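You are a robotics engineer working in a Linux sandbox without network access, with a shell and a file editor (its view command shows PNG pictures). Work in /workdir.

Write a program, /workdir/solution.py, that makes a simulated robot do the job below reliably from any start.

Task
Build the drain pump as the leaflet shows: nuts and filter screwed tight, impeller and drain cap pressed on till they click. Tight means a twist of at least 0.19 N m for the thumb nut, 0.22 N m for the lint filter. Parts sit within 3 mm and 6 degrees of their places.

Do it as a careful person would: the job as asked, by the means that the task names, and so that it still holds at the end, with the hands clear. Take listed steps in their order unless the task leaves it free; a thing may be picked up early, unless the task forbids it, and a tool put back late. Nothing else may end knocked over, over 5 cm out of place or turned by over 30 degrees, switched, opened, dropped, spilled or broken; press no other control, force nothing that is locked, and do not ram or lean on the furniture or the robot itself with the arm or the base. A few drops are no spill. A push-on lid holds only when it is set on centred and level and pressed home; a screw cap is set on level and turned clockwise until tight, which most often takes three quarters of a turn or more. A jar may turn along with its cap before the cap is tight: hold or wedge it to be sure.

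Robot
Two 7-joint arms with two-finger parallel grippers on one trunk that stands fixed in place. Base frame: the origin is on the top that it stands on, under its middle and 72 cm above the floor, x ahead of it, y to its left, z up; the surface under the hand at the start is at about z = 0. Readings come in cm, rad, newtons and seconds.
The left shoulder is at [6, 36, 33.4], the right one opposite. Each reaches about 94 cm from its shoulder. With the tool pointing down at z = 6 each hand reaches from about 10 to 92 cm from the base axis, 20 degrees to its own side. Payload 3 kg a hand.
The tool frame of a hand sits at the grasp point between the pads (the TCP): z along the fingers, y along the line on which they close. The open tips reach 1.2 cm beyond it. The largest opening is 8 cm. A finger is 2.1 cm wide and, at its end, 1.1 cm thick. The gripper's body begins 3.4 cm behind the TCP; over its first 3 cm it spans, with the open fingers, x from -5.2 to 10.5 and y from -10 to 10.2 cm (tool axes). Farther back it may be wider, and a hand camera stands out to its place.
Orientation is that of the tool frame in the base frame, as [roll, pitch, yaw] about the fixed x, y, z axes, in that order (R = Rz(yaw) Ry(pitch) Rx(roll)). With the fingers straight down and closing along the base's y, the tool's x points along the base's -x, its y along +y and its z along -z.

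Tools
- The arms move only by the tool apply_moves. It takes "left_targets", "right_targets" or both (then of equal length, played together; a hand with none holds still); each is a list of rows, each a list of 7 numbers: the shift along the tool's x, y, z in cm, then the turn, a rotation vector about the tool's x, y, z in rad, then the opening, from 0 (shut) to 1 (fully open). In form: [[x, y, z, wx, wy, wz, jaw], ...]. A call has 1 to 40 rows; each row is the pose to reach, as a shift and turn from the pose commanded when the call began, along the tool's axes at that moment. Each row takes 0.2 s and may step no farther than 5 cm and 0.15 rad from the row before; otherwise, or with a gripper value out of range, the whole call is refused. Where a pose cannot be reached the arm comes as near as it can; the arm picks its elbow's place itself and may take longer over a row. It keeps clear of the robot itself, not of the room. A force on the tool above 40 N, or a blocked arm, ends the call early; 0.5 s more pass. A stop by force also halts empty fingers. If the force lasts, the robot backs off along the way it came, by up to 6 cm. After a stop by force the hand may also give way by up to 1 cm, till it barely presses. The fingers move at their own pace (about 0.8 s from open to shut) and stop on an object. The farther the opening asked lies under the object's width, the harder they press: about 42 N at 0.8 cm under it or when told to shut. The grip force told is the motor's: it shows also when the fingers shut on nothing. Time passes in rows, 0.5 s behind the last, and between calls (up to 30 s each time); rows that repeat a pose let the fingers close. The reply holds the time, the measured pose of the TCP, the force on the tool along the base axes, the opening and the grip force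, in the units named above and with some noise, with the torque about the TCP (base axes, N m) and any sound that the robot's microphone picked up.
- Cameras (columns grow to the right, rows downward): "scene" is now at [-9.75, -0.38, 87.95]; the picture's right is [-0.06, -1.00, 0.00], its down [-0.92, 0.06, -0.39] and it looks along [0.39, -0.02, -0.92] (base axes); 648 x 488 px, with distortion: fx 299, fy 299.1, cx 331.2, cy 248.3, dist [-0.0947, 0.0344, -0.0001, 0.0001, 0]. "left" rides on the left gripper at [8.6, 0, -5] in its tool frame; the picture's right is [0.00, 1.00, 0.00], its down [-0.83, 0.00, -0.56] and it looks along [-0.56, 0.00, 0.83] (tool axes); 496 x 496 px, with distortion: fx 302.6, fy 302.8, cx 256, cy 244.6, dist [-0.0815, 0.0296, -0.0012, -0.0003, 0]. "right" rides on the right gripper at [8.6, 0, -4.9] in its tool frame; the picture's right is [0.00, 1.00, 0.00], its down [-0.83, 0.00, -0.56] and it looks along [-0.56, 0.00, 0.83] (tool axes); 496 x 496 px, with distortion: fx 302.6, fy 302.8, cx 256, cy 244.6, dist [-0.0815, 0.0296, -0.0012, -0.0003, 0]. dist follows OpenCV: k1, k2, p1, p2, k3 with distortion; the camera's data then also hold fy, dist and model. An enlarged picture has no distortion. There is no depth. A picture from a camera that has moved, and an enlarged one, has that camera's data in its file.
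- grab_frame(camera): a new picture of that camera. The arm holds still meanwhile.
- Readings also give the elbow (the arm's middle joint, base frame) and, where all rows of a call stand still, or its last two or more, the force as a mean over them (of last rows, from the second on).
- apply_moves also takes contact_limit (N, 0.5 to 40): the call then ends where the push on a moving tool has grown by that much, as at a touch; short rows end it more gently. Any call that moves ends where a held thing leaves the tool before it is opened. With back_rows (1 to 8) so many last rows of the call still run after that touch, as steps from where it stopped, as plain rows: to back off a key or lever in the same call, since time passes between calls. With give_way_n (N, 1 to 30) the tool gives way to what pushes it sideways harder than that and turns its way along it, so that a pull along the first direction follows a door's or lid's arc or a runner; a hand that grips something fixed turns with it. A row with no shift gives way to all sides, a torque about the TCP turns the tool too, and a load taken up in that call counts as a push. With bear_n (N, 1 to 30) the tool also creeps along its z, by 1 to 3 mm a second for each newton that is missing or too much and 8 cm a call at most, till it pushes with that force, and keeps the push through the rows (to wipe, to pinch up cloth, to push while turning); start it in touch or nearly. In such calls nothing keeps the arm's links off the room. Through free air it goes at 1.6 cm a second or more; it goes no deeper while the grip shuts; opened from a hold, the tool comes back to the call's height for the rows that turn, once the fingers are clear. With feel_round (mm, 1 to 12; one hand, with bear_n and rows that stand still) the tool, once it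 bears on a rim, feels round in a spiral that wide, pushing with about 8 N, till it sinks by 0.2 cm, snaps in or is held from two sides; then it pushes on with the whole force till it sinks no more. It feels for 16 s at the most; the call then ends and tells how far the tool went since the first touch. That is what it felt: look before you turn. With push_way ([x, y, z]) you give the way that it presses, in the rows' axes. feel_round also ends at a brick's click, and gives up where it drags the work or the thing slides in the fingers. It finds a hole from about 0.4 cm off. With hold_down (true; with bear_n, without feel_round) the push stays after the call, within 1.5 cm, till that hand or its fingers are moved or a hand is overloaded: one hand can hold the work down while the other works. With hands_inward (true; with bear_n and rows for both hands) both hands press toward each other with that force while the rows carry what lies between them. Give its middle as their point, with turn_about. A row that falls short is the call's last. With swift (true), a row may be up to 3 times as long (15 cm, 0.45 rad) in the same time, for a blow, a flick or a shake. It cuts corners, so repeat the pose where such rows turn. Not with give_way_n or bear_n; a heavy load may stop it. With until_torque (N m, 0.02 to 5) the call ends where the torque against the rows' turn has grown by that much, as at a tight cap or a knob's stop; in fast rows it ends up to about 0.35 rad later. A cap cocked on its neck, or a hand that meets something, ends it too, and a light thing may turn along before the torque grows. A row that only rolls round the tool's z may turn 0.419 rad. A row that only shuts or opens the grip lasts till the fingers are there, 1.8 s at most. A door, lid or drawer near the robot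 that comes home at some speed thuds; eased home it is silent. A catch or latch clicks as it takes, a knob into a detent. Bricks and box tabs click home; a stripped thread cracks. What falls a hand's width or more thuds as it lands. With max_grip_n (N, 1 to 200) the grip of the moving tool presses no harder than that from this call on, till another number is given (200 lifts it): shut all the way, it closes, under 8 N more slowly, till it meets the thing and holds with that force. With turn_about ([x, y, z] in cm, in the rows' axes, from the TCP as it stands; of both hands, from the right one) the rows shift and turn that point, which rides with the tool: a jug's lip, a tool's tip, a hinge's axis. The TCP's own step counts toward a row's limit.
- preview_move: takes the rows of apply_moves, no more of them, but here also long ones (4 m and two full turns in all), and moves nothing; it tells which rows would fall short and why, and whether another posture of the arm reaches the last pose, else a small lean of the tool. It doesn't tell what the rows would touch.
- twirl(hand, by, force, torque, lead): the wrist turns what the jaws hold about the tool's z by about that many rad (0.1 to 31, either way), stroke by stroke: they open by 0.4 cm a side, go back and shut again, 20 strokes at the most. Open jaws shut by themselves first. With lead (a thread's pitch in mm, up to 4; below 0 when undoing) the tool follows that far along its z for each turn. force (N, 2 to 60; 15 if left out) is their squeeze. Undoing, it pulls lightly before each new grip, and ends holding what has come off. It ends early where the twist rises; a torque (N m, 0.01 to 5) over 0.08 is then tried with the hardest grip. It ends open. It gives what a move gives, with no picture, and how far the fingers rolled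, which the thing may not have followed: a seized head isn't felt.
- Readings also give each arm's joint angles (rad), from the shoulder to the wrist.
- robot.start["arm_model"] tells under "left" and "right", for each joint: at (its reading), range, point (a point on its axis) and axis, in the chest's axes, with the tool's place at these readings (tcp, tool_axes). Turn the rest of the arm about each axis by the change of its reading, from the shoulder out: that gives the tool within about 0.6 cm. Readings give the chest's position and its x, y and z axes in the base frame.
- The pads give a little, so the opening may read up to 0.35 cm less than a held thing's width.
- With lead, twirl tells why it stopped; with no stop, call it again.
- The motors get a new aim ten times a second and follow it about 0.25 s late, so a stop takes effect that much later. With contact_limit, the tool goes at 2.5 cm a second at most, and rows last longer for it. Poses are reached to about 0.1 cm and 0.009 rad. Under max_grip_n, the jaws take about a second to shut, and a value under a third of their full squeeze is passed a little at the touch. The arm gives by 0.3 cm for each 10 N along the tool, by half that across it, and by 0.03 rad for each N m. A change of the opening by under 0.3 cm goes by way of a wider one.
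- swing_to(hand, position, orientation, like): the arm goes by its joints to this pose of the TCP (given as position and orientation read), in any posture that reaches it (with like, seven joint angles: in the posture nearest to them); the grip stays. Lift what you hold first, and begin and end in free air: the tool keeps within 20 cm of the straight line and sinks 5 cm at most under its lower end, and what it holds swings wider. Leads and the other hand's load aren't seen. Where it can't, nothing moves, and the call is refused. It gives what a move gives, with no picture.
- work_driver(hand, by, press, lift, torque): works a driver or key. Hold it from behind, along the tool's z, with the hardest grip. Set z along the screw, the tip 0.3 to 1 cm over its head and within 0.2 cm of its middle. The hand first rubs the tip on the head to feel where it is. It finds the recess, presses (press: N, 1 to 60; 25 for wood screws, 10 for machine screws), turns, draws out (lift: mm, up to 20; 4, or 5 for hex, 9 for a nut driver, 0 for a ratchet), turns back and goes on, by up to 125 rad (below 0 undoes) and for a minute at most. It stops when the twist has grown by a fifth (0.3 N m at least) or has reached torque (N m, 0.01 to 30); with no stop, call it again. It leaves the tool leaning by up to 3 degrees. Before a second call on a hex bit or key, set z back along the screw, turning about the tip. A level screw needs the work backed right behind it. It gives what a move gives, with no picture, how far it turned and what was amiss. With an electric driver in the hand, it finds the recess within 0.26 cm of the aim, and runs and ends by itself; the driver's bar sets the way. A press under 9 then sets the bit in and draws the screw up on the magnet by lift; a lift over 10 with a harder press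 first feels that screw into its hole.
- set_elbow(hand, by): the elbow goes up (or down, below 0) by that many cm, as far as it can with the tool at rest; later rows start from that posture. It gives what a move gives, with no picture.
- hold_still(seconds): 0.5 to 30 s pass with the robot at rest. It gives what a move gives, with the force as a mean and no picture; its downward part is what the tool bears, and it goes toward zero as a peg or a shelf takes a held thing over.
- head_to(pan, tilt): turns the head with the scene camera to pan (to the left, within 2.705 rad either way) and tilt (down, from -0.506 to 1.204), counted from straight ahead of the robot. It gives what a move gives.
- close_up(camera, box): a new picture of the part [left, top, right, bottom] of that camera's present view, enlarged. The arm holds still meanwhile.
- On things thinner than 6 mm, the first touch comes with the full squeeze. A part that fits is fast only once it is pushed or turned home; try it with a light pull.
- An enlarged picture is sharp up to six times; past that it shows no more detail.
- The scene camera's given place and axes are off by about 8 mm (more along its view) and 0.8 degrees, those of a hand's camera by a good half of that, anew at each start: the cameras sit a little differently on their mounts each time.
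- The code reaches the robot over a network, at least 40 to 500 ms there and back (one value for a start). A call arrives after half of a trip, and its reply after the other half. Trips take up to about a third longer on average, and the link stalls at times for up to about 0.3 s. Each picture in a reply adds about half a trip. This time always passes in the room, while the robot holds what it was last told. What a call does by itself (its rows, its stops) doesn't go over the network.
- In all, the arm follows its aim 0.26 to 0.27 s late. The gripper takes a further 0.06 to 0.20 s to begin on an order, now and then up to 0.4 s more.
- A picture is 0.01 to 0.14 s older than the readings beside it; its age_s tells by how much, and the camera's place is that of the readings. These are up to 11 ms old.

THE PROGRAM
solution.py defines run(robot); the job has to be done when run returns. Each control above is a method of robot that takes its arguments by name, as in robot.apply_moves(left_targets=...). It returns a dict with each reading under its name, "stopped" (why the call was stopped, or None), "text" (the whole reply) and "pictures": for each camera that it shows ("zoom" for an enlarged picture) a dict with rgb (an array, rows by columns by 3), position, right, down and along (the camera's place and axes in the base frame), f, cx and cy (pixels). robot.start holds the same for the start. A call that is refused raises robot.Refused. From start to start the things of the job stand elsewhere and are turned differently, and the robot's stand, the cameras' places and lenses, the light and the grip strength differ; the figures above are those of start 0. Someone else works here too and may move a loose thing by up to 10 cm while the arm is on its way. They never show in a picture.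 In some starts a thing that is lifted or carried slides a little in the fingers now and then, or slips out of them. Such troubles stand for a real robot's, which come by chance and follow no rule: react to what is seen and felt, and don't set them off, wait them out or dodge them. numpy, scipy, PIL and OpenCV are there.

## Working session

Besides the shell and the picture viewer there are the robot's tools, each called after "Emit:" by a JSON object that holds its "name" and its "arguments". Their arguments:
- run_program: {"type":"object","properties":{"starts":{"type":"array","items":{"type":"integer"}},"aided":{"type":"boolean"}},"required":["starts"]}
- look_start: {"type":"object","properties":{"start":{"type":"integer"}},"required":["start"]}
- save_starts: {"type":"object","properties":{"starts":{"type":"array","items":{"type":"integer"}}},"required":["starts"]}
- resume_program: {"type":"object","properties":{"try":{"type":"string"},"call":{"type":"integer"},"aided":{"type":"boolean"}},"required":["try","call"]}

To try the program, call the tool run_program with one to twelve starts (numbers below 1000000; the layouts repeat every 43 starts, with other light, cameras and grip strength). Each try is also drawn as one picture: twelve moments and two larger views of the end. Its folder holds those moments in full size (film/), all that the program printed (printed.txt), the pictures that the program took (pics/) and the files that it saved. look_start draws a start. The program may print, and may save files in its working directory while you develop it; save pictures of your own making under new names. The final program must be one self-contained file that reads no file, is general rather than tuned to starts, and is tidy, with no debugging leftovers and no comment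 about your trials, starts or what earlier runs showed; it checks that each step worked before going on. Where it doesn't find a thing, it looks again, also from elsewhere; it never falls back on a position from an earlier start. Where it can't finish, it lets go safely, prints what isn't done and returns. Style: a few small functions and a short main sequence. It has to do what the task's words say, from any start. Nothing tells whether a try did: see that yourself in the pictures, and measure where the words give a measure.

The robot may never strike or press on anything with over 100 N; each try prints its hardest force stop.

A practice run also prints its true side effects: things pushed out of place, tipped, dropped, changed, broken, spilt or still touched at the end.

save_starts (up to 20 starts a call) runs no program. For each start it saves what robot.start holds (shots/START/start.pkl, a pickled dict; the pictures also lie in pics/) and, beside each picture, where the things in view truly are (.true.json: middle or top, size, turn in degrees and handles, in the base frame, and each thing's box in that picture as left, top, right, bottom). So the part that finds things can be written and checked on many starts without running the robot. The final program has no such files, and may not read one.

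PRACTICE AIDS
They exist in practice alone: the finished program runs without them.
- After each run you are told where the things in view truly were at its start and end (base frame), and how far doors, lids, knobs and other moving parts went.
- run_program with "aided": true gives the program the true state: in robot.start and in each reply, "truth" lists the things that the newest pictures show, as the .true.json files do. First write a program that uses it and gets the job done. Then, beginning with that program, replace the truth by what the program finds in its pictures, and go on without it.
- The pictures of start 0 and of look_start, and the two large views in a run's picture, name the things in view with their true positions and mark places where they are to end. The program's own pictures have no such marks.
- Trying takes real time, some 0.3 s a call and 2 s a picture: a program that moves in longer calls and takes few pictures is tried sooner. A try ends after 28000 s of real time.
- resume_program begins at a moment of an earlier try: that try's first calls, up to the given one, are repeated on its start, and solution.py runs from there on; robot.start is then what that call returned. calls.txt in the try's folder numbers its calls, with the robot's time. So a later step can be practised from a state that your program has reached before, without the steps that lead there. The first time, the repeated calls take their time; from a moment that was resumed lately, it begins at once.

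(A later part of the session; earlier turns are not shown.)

View /workdir/pics/m.png

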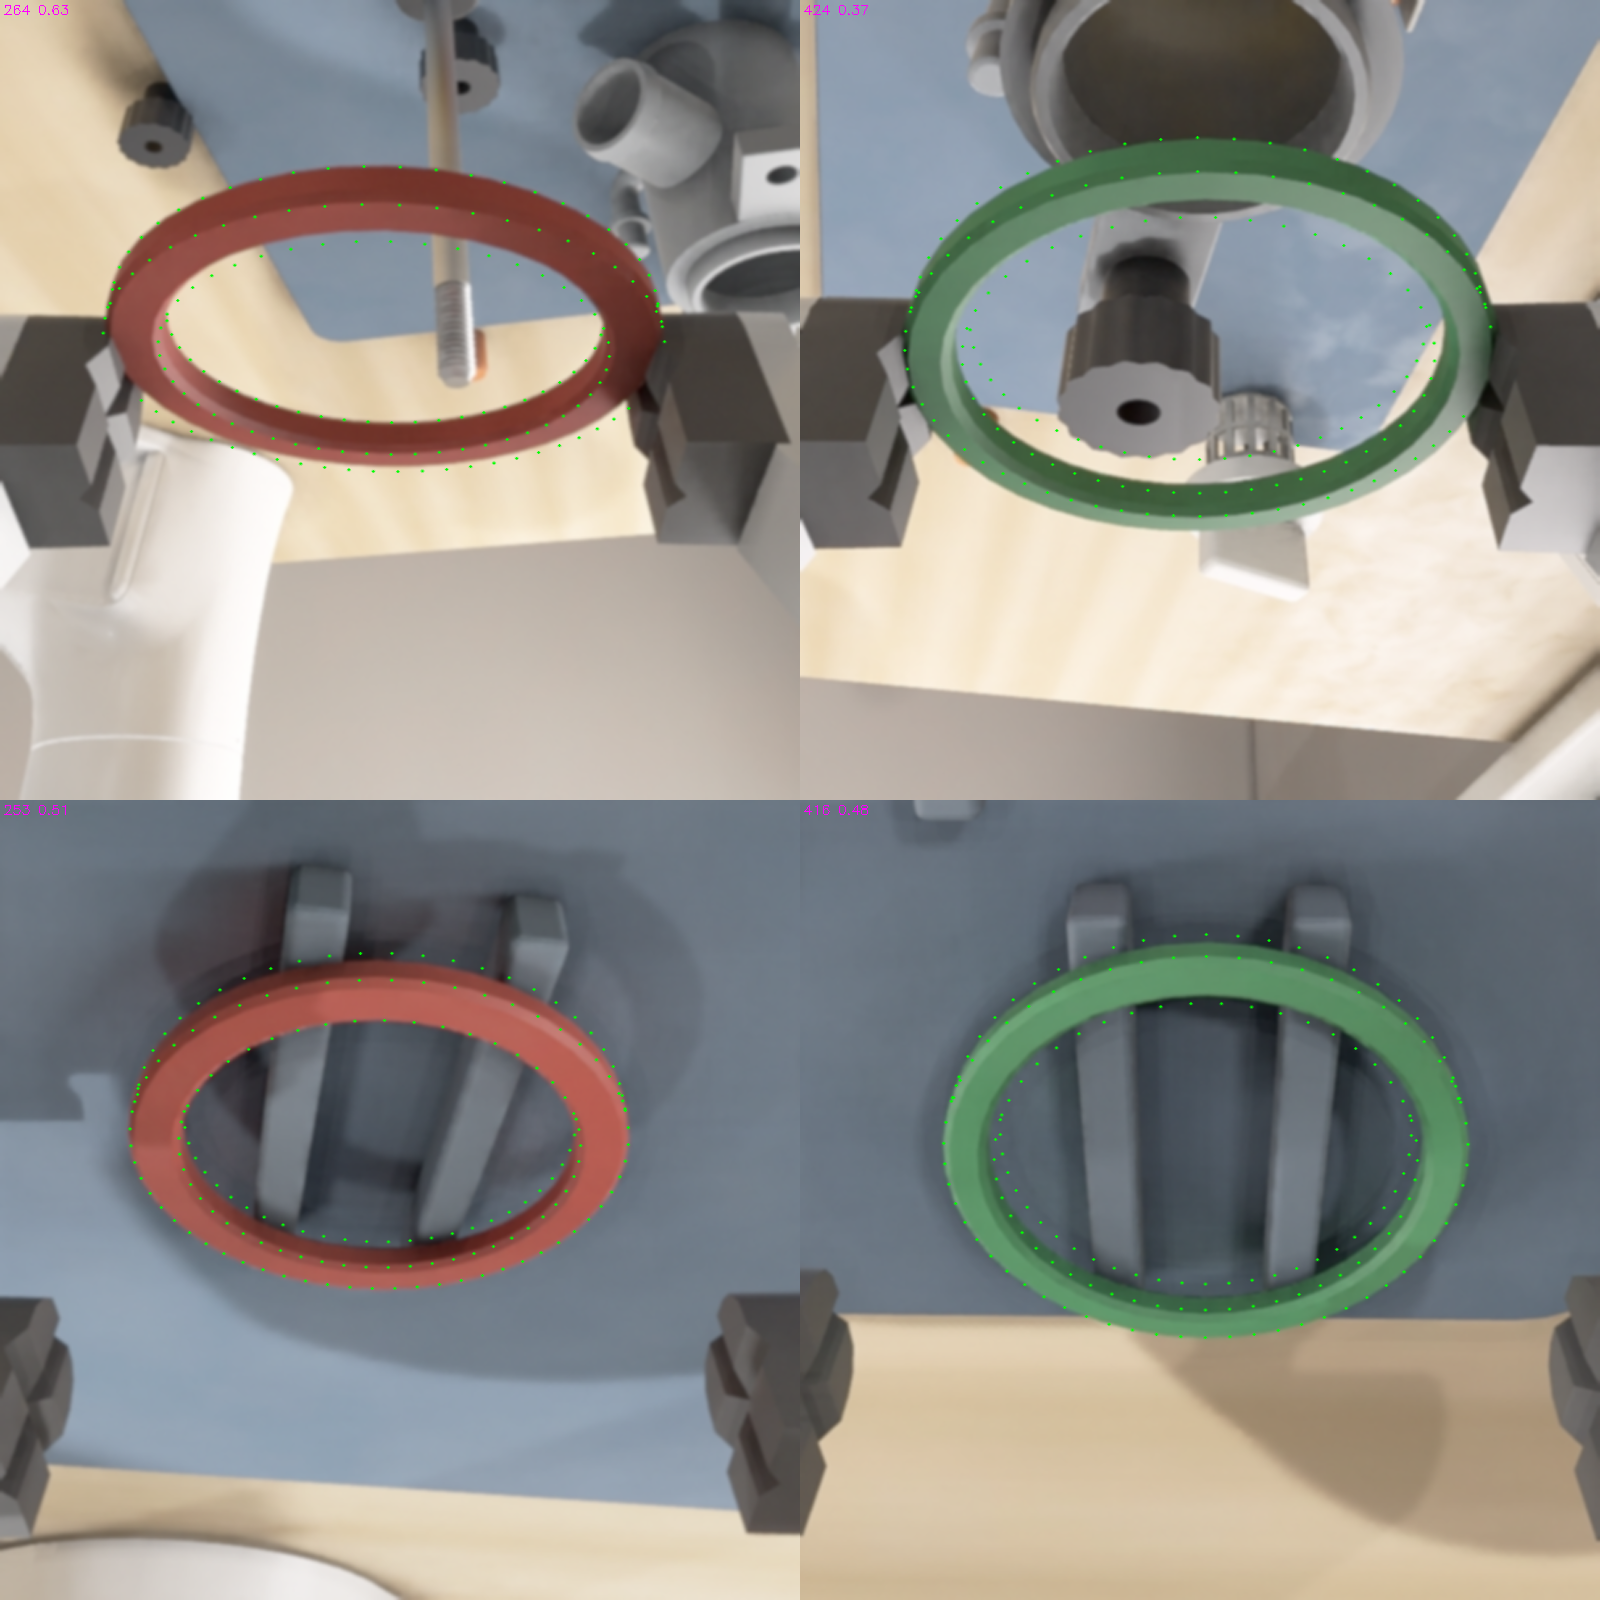

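```bash
cd /workdir && ls -la src exp && cat mk.sh && wc -l src/*
```

```text
exp:
total 308
drwxr-xr-x 2 agent agent  4096 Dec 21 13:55 .
drwxr-xr-x 8 agent agent  4096 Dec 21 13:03 ..
-rw-r--r-- 1 agent agent   898 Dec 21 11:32 cal_008.pkl
-rw-r--r-- 1 agent agent   898 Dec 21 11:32 cal_013.pkl
-rw-r--r-- 1 agent agent   898 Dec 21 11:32 cal_016.pkl
-rw-r--r-- 1 agent agent   828 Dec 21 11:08 depth.py
-rw-r--r-- 1 agent agent  1204 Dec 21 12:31 depth2.py
-rw-r--r-- 1 agent agent  2888 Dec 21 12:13 dev.py
-rw-r--r-- 1 agent agent  3047 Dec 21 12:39 ds.py
-rw-r--r-- 1 agent agent  1380 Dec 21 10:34 e1.py
-rw-r--r-- 1 agent agent  2296 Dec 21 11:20 e10.py
-rw-r--r-- 1 agent agent   942 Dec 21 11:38 e11.py
-rw-r--r-- 1 agent agent  4402 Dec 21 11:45 e12.py
-rw-r--r-- 1 agent agent  1169 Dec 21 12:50 e13.py
-rw-r--r-- 1 agent agent   401 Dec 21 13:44 e14.py
-rw-r--r-- 1 agent agent  1366 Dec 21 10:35 e2.py
-rw-r--r-- 1 agent agent   878 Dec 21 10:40 e3.py
-rw-r--r-- 1 agent agent  2090 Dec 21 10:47 e4.py
-rw-r--r-- 1 agent agent   994 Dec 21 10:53 e5.py
-rw-r--r-- 1 agent agent   729 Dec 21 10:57 e6.py
-rw-r--r-- 1 agent agent  1153 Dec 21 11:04 e7.py
-rw-r--r-- 1 agent agent  2343 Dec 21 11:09 e8.py
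-rw-r--r-- 1 agent agent   974 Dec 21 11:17 e9.py
-rw-r--r-- 1 agent agent  2095 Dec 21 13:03 fake.py
-rw-r--r-- 1 agent agent  1923 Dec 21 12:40 fitdim.py
-rw-r--r-- 1 agent agent   325 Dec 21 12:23 fk1.py
-rw-r--r-- 1 agent agent 61345 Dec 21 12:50 last_sol.py
-rw-r--r-- 1 agent agent  1180 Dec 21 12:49 lg.py
-rw-r--r-- 1 agent agent  3489 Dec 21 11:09 lib0.py
-rw-r--r-- 1 agent agent   642 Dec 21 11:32 m_calib.py
-rw-r--r-- 1 agent agent  2666 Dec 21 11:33 m_hous.py
-rw-r--r-- 1 agent agent   497 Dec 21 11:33 m_hous2.py
-rw-r--r-- 1 agent agent  1256 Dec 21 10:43 m_motor.py
-rw-r--r-- 1 agent agent   648 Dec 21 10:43 m_motor2.py
-rw-r--r-- 1 agent agent  1344 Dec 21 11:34 m_side.py
-rw-r--r-- 1 agent agent  6177 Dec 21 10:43 meas.py
-rw-r--r-- 1 agent agent   489 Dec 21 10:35 mont.py
-rw-r--r-- 1 agent agent  2120 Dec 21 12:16 p1.py
-rw-r--r-- 1 agent agent  2618 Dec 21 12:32 p2.py
-rw-r--r-- 1 agent agent  2045 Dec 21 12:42 p3.py
-rw-r--r-- 1 agent agent  3505 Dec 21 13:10 p4.py
-rw-r--r-- 1 agent agent  2190 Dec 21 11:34 p_hous.pkl
-rw-r--r-- 1 agent agent   996 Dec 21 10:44 p_motor.pkl
-rw-r--r-- 1 agent agent   872 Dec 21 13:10 res.py
-rw-r--r-- 1 agent agent  1668 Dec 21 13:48 s1.py
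-rw-r--r-- 1 agent agent  2735 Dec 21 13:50 s2.py
-rw-r--r-- 1 agent agent  1739 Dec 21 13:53 s3.py
-rw-r--r-- 1 agent agent   525 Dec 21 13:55 s4.py
-rw-r--r-- 1 agent agent  2272 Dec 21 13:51 scene_err.pkl
-rw-r--r-- 1 agent agent  5292 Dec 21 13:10 state.py
-rw-r--r-- 1 agent agent   526 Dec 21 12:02 t1.py
-rw-r--r-- 1 agent agent  1260 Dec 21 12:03 t2.py
-rw-r--r-- 1 agent agent  2070 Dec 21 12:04 t3.py
-rw-r--r-- 1 agent agent   727 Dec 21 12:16 t4.py
-rw-r--r-- 1 agent agent   802 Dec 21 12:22 t5.py
-rw-r--r-- 1 agent agent   876 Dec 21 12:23 t6.py
-rw-r--r-- 1 agent agent   319 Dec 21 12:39 t7.py
-rw-r--r-- 1 agent agent  1911 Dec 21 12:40 t8.py
-rw-r--r-- 1 agent agent  1152 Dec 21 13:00 t9.py
-rw-r--r-- 1 agent agent  1450 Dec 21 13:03 truthy.py

src:
total 80
drwxr-xr-x 2 agent agent  4096 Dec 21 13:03 .
drwxr-xr-x 8 agent agent  4096 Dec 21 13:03 ..
-rw-r--r-- 1 agent agent  1731 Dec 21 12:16 a_base.py
-rw-r--r-- 1 agent agent  8744 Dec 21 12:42 b_shapes.py
-rw-r--r-- 1 agent agent  4613 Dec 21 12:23 c_arm.py
-rw-r--r-- 1 agent agent  2777 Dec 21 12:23 d_room.py
-rw-r--r-- 1 agent agent 10328 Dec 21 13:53 e_sight.py
-rw-r--r-- 1 agent agent  3174 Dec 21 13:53 f_parts.py
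-rw-r--r-- 1 agent agent  5715 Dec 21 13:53 g_cell.py
-rw-r--r-- 1 agent agent  6641 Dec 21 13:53 h_find.py
-rw-r--r-- 1 agent agent  7788 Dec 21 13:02 i_handle.py
-rw-r--r-- 1 agent agent  2678 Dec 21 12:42 j_fit.py
#!/bin/sh
cd /workdir; cat src/[a-y]_*.py "$@" > solution.py
   71 src/a_base.py
  158 src/b_shapes.py
   81 src/c_arm.py
   51 src/d_room.py
  186 src/e_sight.py
   57 src/f_parts.py
  119 src/g_cell.py
  111 src/h_find.py
  152 src/i_handle.py
   51 src/j_fit.py
 1037 total
```

```bash
cd /workdir && cat src/a_base.py src/b_shapes.py src/c_arm.py src/d_room.py
```

```text
"""Builds the drain pump as its leaflet shows.  Lengths are in cm, poses are 4 x 4 matrices."""
from copy import copy
from dataclasses import dataclass
from itertools import product

import cv2
import numpy as np
from scipy import ndimage, optimize
from scipy.spatial.transform import Rotation

UP = np.array([0., 0., 1.])
PITCHES = (-28, 48)           # how far the hand can lean while its fingertips are at the table


class Trouble(Exception):
    """A step did not work out."""


# ---------------------------------------------------------------- poses

def pose(position=(0, 0, 0), rotvec=(0, 0, 0)):
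    matrix = np.eye(4)
    matrix[:3, :3] = Rotation.from_rotvec(np.array(rotvec, float)).as_matrix()
    matrix[:3, 3] = position
    return matrix


def shift(x=0., y=0., z=0.):
    return pose((x, y, z))


def spin(degrees):
    return pose(rotvec=(0, 0, np.radians(degrees)))


def tip(degrees):
    return pose(rotvec=(0, np.radians(degrees), 0))


def hand_down(yaw, pitch=0):
    """Fingers down, the camera's side toward yaw; a positive pitch raises the camera."""
    return spin(yaw) @ pose(rotvec=(np.pi, 0, 0)) @ tip(pitch)


def inv(matrix):
    return np.linalg.inv(matrix)


def carry(matrix, points):
    return points @ np.swapaxes(matrix[..., :3, :3], -1, -2) + matrix[..., None, :3, 3]


def rotvec(matrix):
    return Rotation.from_matrix(matrix[..., :3, :3]).as_rotvec()


def norm(vectors):
    return np.linalg.norm(vectors, axis=-1)


def unit(vectors):
    return vectors / (norm(vectors)[..., None] + 1e-12)


def angle(a, b):
    return np.degrees(np.arccos(np.clip(unit(np.asarray(a)) @ unit(np.asarray(b)), -1, 1)))


def heading(vector):
    return np.degrees(np.arctan2(vector[1], vector[0]))


# ---------------------------------------------------------------- shapes

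class Body:
    """What all solids have: a place, a box around them, and points on their skin."""

    def moved(self, matrix):
        body = copy(self)
        body.place, body.skin = matrix @ self.place, carry(matrix, self.skin)
        return body

    def crossing(self, points, eye):
        """The rays from the points to the eye, and where they enter and leave the box."""
        local = carry(inv(self.place), np.vstack([points, eye]))
        start, way = local[:-1], unit(local[-1] - local[:-1]) + 1e-9
        ends = (self.low + .015 - start) / way, (self.high - .015 - start) / way
        return start, way, np.minimum(*ends).max(1).clip(.05), np.maximum(*ends).min(1).clip(None, norm(eye - points))


class Turned(Body):
    """A body of revolution, given by its closed outline of (radius, height) corners."""
    GRAIN = .01

    def __init__(self, outline, place=np.eye(4), smooth=()):
        self.outline, self.place = np.array(outline, float), place
        (radius, top), foot = self.outline.max(0), self.outline[:, 1].min()
        self.low, self.high = np.array([-radius, -radius, foot]), np.array([radius, radius, top])
        self.corner = np.array([0, foot]) - 3 * self.GRAIN
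        cells = np.round((self.outline - self.corner) / self.GRAIN).astype(np.int32)
        section = cv2.fillPoly(np.zeros(cells.max(0)[::-1] + 4, np.uint8), [cells], 1)
        section[:, :3] = section[:, 3:4]
        self.section = cv2.erode(section, np.ones((5, 5))) > 0
        self.rims = [self.circle(*corner) for index, corner in enumerate(self.outline)
                     if corner[0] > 0 and index not in smooth]
        self.sides = list(zip(self.outline, np.roll(self.outline, -1, 0)))
        self.skin = carry(place, np.vstack([self.circle(*corner)[:, 0] for a, b in self.sides
                                            for corner in np.linspace(a, b, int(norm(b - a) / .3) + 2)]))

    @staticmethod
    def circle(radius, height):
        around = np.linspace(0, 2 * np.pi, int(12 + 16 * radius), endpoint=False)
        cos, sin, flat = np.cos(around), np.sin(around), 0 * around
        return np.stack([np.c_[radius * cos, radius * sin, flat + height], np.c_[-sin, cos, flat]], 1)

    def edges(self, eye):
        """Points and directions of the rims, and of the flanks as seen from the eye."""
        x, y, z = carry(inv(self.place), eye[None])[0]
        found = list(self.rims)
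        for (r0, z0), (r1, z1) in self.sides:
            if z1 - z0 > .25 and r0 > 0:
                grazing = (r0 + (r1 - r0) * (z - z0) / (z1 - z0)) / (np.hypot(x, y) + 1e-6)
                for side in (1, -1) if abs(grazing) < 1 else ():
                    around = np.arctan2(y, x) + side * np.arccos(grazing)
                    ends = [(r * np.cos(around), r * np.sin(around), h) for r, h in ((r0, z0), (r1, z1))]
                    found.append(line(*np.array(ends)))
        return placed(self.place, np.vstack(found))

    def hides(self, points, eye):
        start, way, enter, leave = self.crossing(points, eye)
        hit = leave > enter
        along = enter[hit, None] + (leave - enter)[hit, None] * np.linspace(0, 1, 26) ** 1.5
        x, y, z = start[hit].T[..., None] + way[hit].T[..., None] * along
        hit[hit] = lookup(self.section, (z - self.corner[1]) / self.GRAIN, (np.hypot(x, y) - self.corner[0]) / self.GRAIN).any(1)
        return hit


class Block(Body):
    """A box between two corners."""

    def __init__(self, low, high, place=np.eye(4), step=.3):
        self.low, self.high, self.place = np.minimum(low, high), np.maximum(low, high), place
        corners = np.stack(np.meshgrid(*zip(self.low, self.high)), -1).reshape(-1, 3)
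        self.lines = np.vstack([line(a, b) for a in corners for b in corners if (a < b).sum() == 1 > (a > b).sum()])
        ticks = [np.linspace(a, b, int((b - a) / step) + 2) for a, b in zip(self.low, self.high)]
        grid = np.stack(np.meshgrid(*ticks), -1).reshape(-1, 3)
        self.skin = carry(place, grid[((grid == self.low) | (grid == self.high)).any(1)])

    def edges(self, eye):
        return placed(self.place, self.lines)

    def hides(self, points, eye):
        _, _, enter, leave = self.crossing(points, eye)
        return leave > enter


def line(start, end):
    count = int(min(norm(end - start) / .3, 24)) + 1
    points = start + (end - start) * ((np.arange(count) + .5) / count)[:, None]
    return np.stack([points, np.tile(unit(end - start), (count, 1))], 1)


def placed(matrix, edges):
    return np.stack([carry(matrix, edges[:, 0]), edges[:, 1] @ matrix[:3, :3].T], 1)


def lookup(table, row, column):
    return table[np.clip(row + .5, 0, len(table) - 1).astype(int), np.clip(column + .5, 0, table.shape[1] - 1).astype(int)]


def skin(shape):
    return np.vstack([body.skin for body in shape])


def moved(shape, matrix):
    return [body.moved(matrix) for body in shape]


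def ball(centre, radius):
    heights = np.linspace(-1, 1, 400)
    around, girth = 2.4 * np.arange(400), np.sqrt(1 - heights ** 2)
    return centre + radius * np.c_[girth * np.cos(around), girth * np.sin(around), heights]


def pipe(azimuth, height, radius, length):
    return Turned([(radius - .22, 2.4), (radius, 2.4), (radius, length - .5), (radius + .1, length - .5),
                   (radius, length), (radius - .22, length)], shift(z=height) @ spin(azimuth) @ tip(90), (0, 1, 2))


def fingers(gap):
    return [Block((-.92, side * gap / 2, -.6), (.92, side * (gap / 2 + 1.45), 1.15)) for side in (1, -1)] + [
        Block((-1.05, side * (gap / 2 + .3), -3.4), (1.05, side * (gap / 2 + 2.65), -.6)) for side in (1, -1)]


# Each shape has its z along its axis and its origin in the middle of its foot.
ROD, NIPPLE = 4.6, np.array([-3.31, -3.31, 3.35])
MOTOR = [Turned([(1.045, 3), (1.5, 3), (1.5, 5.4), (3.1, 5.4), (3.1, 6.2), (2.25, 6.2), (2.25, 6.95), (2.1, 7.1),
                 (1.85, 7.1), (1.85, 6.2), (1.16, 6.2), (1.045, 6.08)], smooth=(0, 1, 2, 3)),
         Block((-4.8, -8, 0), (7.2, 8, 1))] + [
    Turned([(0, 6.2), (.3, 6.2), (.3, 15.2), (.2, 15.32), (0, 15.32)], shift(y=y), (1,)) for y in (ROD, -ROD)]
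COILS = [Block((2.8, -4.4, 1), (6.6, 4.4, 6)), Block((-2.4, -2.8, 1), (2.8, 2.8, 5.4)), Block((-.9, -5.4, 5.4), (.9, 5.4, 6.15))]
BOARD = [Block((-10.5, -31, -1), (14.5, 31, 0), step=.24)]
RAILS = [Block((x - 3.25, y + side - .3, 0), (x + 3.25, y + side + .3, .8), step=.2)
         for x, y in ((3, 21.5), (10.4, 25)) for side in (1.1, -1.1)]
CUP = [Turned([(1.05, 0), (1.5, 0), (1.5, 1), (1.05, 1)], shift(9.1, 12.45))]
LEAFLET = [Block((0, -21, 0), (.1, 21, 28.2), shift(-9.65) @ tip(20), .24)]
ROTOR = [Turned([(0, 0), (.79, 0), (.96, .17), (.96, 3.22), (.37, 3.22), (.37, 6.93), (.29, 7.01), (0, 7.01)])]
BEARING = [Turned([(.55, 0), (.89, 0), (.99, .1), (.99, .6), (1.4, .6), (1.4, 1.6), (.44, 1.6), (.44, .13)])]
SEAL = [Turned([(.53, 0), (1.02, 0), (1.1, .08), (1.1, .83), (1.02, .91), (.53, .91), (.445, .83), (.445, .08)])]
IMPELLER = [Turned([(.5, 0), (1.9, 0), (1.9, .2), (.85, .25), (.85, 1.6), (.6, 1.9), (0, 1.9), (0, 1.5), (.4, 1.5), (.4, .1)],
                   smooth=(3, 4, 8))] + [Block((.85, -.1, .2), (1.87, .1, 1.3), spin(a)) for a in (0, 90, 180, 270)]
RING = [Turned([(2.35, 0), (2.9, 0), (2.9, .4), (2.35, .4)])]
HOUSING = [Turned([(2.3, 0), (2.9, 0), (2.9, 7.5), (2.25, 7.5), (2.25, 7.97), (2.1, 8.12), (2.02, 8.12), (1.9, 8), (1.9, 6.8),
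                   (2.3, 6.8)], smooth=(6, 7, 8, 9)),
           pipe(132, 4.03, 1.45, 5.66), pipe(9.6, 2.38, 1.05, 5.25),
           Turned([(0, -1.4), (.48, -1.4), (.48, -.25), (.7, -.25), (.7, 0), (.48, 0), (.48, .9), (.38, 1), (0, 1)],
                  pose(NIPPLE), (1,))] + [
    body for side in (1, -1) for body in (Block((-1, side * 2.7, 6.7), (1, side * 5.6, 7.48)),
                                          Turned([(.38, 7.49), (.39, 7.5)], shift(y=side * ROD), (1,)))]
NUT = [Turned([(.34, 0), (.74, 0), (.74, 1.2), (1.21, 1.2), (1.21, 2.4), (.34, 2.4)])]
FILTER = [Turned([(0, 0), (1.85, 0), (1.85, 3.69), (2.9, 3.69), (2.9, 4.6), (2.75, 4.75), (0, 4.75)]),
          Block((-2.17, -.57, 4.75), (2.17, .57, 7.17))]
CAP = [Turned([(.53, 0), (.89, 0), (.89, 1.7), (.72, 2), (0, 2), (0, 1.5), (.5, 1.5)], smooth=(2, 6))]

# The right hand without its fingers, in the tool frame; the left one is its mirror image.
HAND = np.vstack([ball((0, 5.45, -7.95), 5.65), ball((0, -5.4, -8.25), 5.25)] + [Block(*corners, step=.9).skin for corners in (
    ((-3.15, -10.2, -10), (3.15, 10.2, -3.4)), ((-5.2, -1.6, -8.5), (-3, 1.6, -4.5)), ((3, -.7, -10), (8.5, .7, -7.4)))] + [
    Block((-1.15, -1.15, -2.45), (1.15, 1.15, 0), shift(8.6, 0, -5) @ tip(-34), .9).skin])


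# ---------------------------------------------------------------- arms

class Arm:
    """One arm: its readings, its kinematics and its moves."""

    def __init__(self, robot, side):
        self.robot, self.side = robot, side
        model = robot.start["arm_model"][side]
        chest = np.array(robot.start["chest position"])
        self.rest, self.limits = np.array(model["at"]), np.array(model["range"])
        self.pivots, self.axes = np.array(model["point"]) + chest, unit(np.array(model["axis"]))
        self.screws = np.zeros((7, 4, 4))
        self.screws[:, :3, :3] = np.cross(np.eye(3), self.axes[:, None])
        self.screws[:, :3, 3] = np.cross(self.pivots, self.axes)
        self.rest_tool = pose(model["tcp"] + chest, rotvec(np.array(model["tool_axes"]).T))
        self.outward = 1 if side == "left" else -1
        self.opening = 8.
        self.read(robot.start)

    def read(self, reply):
        self.tool = pose(reply[self.side + "_position"])
        self.tool[:3, :3] = Rotation.from_euler("xyz", reply[self.side + "_orientation"]).as_matrix()
        self.joints = np.array(reply[self.side + "_joint angles"])
        self.gap = reply[self.side + "_finger_gap"]
        return reply

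    def chain(self, joints):
        """Tool poses, pivots and axes for an array of postures."""
        frame, frames = np.eye(4), []
        for screw, turn in zip(self.screws, (joints - self.rest).T[..., None, None]):
            frame = frame @ (np.eye(4) + np.sin(turn) * screw + (1 - np.cos(turn)) * (screw @ screw))
            frames.append(frame)
        frames = np.stack(frames, 1)
        axes = frames[..., :3, :3] @ self.axes[..., None]
        return frame @ self.rest_tool, carry(frames, self.pivots[:, None])[:, :, 0], axes[..., 0]

    def solve(self, tools, like=None, swivel=0.):
        """Postures for an array of tool poses, elbow up or like some given ones, and which the arm can take."""
        joints = np.zeros((len(tools), 7)) + ([0, .2, swivel, 2, 0, 1.1, -.8] if like is None else like)
        if like is None:
            away = tools[:, :3, 3] - 20 * tools[:, :3, 2] - self.pivots[0]
            joints[:, 0] = np.arctan2(away[:, 1], away[:, 0]) * self.axes[0, 2] - swivel
            joints[:, 6] += (rotvec(tools @ inv(self.chain(joints)[0])) * self.chain(joints)[2][:, 6]).sum(1)
        wanted, stiffness = joints.copy(), np.array([0, 0, 8, 0, 4, 0, 0])
        for ease in np.r_[[1.] * 10, .1, .01, .001, .001]:
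            now, pivots, axes = self.chain(joints)
            error = np.c_[tools[:, :3, 3] - now[:, :3, 3], 30 * rotvec(tools @ inv(now))]
            slope = np.concatenate([np.cross(axes, now[:, None, :3, 3] - pivots), 30 * axes], 2)
            pull = slope @ error[..., None] + (ease * stiffness * (wanted - joints))[..., None]
            step = np.linalg.solve(slope @ slope.transpose(0, 2, 1) + np.diag(1 + ease * stiffness), pull)[..., 0]
            joints += np.clip(step, -.4, .4)
        low, high = self.limits.T + np.outer([1, -1], [.08] * 6 + [.2 if like is None else .03])
        if like is None:
            joints[:, 6] = (joints[:, 6] - low[6]) % (2 * np.pi) + low[6]
        return joints, ((joints > low) & (joints < high)).all(1) & (joints[:, 3] > .65) & (norm(error) < .3)

    def swing(self, tool, joints):
        """Goes by the joints, in pieces that are short enough to keep to the planned way."""
        postures = np.linspace(self.joints, joints, int(abs(joints - self.joints)[:4].max()) + 2)[1:]
        for goal, posture in zip([*self.chain(postures)[0][:-1], tool], postures):
            try:
                reply = self.read(self.robot.swing_to(
                    hand=self.side, position=goal[:3, 3].tolist(), like=posture.tolist(),
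                    orientation=Rotation.from_matrix(goal[:3, :3]).as_euler("xyz").tolist()))
            except self.robot.Refused:
                reply = self.go(goal)
            if reply["stopped"]:
                break
        return reply

    def go(self, tool, step=3., hold=0, opening=None, **options):
        """A straight move of the tool, from where it is measured to be."""
        self.opening = self.opening if opening is None else min(opening, 8)
        way = inv(self.tool) @ tool
        way = np.r_[way[:3, 3], rotvec(way)]
        count = int(max(norm(way[:3]) / step, norm(way[3:]) / .12)) + 1
        parts = np.minimum(np.arange(1, count + hold + 1) / count, 1)[:40]
        rows = [[*(way * part).tolist(), self.opening / 8] for part in parts]
        return self.read(self.robot.apply_moves(**{self.side + "_targets": rows}, **options))


# ---------------------------------------------------------------- keeping clear

class Room:
    """A height map of everything that an arm must not touch."""
    CELL, CORNER, SIZE = .25, np.array([-20, -100]), (440, 800)

    def __init__(self, clouds, wall):
        self.heights = np.zeros(self.SIZE, np.float32)
        self.heights[int((wall - self.CORNER[0]) / self.CELL):] = 99
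        points = np.vstack(clouds)
        cells = np.clip((points[:, :2] - self.CORNER) / self.CELL + .5, 0, np.subtract(self.SIZE, 1)).astype(int)
        np.maximum.at(self.heights, tuple(cells.T), points[:, 2])
        self.widened = {}

    def above(self, points, margin):
        """How far the points are over whatever stands within the margin of them."""
        if margin not in self.widened:
            size = 2 * round(margin / self.CELL) + 1
            kernel = cv2.getStructuringElement(cv2.MORPH_ELLIPSE if margin < 3 else cv2.MORPH_RECT, (size, size))
            self.widened[margin] = cv2.dilate(self.heights, kernel)
        cells = (points[..., :2] - self.CORNER) / self.CELL
        return points[..., 2] - lookup(self.widened[margin], cells[..., 0], cells[..., 1])

    def headroom(self, arm, joints, margin=1., held=np.zeros((0, 3))):
        """For each posture, how far the hand's body, what it holds and the links are over the map."""
        tools, pivots, _ = arm.chain(joints)
        hand = carry(tools, np.vstack([HAND * [1, -arm.outward, 1], held]))
        forearm = np.linspace(pivots[:, 3], pivots[:, 5], 7, axis=1)
        links = np.concatenate([forearm, carry(tools, np.array([[0, 0, -15], [0, 0, -21]]))], 1)
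        return np.minimum(self.above(hand, margin).min(1), self.above(links, 5.5).min(1) - 6)


def column(x, y, radius, height):
    grid = np.mgrid[-radius:radius:.25, -radius:radius:.25].reshape(2, -1).T
    grid = grid[norm(grid) <= radius]
    return np.c_[grid + (x, y), np.full(len(grid), height)]


def route(arm, room, tool, joints, load):
    """The lowest way to a pose: straight up, by the joints across, straight down.  None if there is none."""
    heights = np.arange(0, 46, 3)
    ends = np.array([shift(z=max(0, height - end[2, 3])) @ end for height in heights for end in (arm.tool, tool)])
    postures, possible = arm.solve(ends, np.tile([arm.joints, joints], (len(heights), 1)))
    here = 2 * np.flatnonzero(heights <= arm.tool[2, 3])
    postures[here], possible[here] = arm.joints, True
    for margin, air in (2., 2.5), (1., .7):
        for up, over in np.arange(len(ends)).reshape(-1, 2):
            if possible[up] and possible[over]:
                if room.headroom(arm, np.linspace(postures[up], postures[over], 30), margin, load).min() > air:
                    return ends[up], ends[over], postures[over]
```

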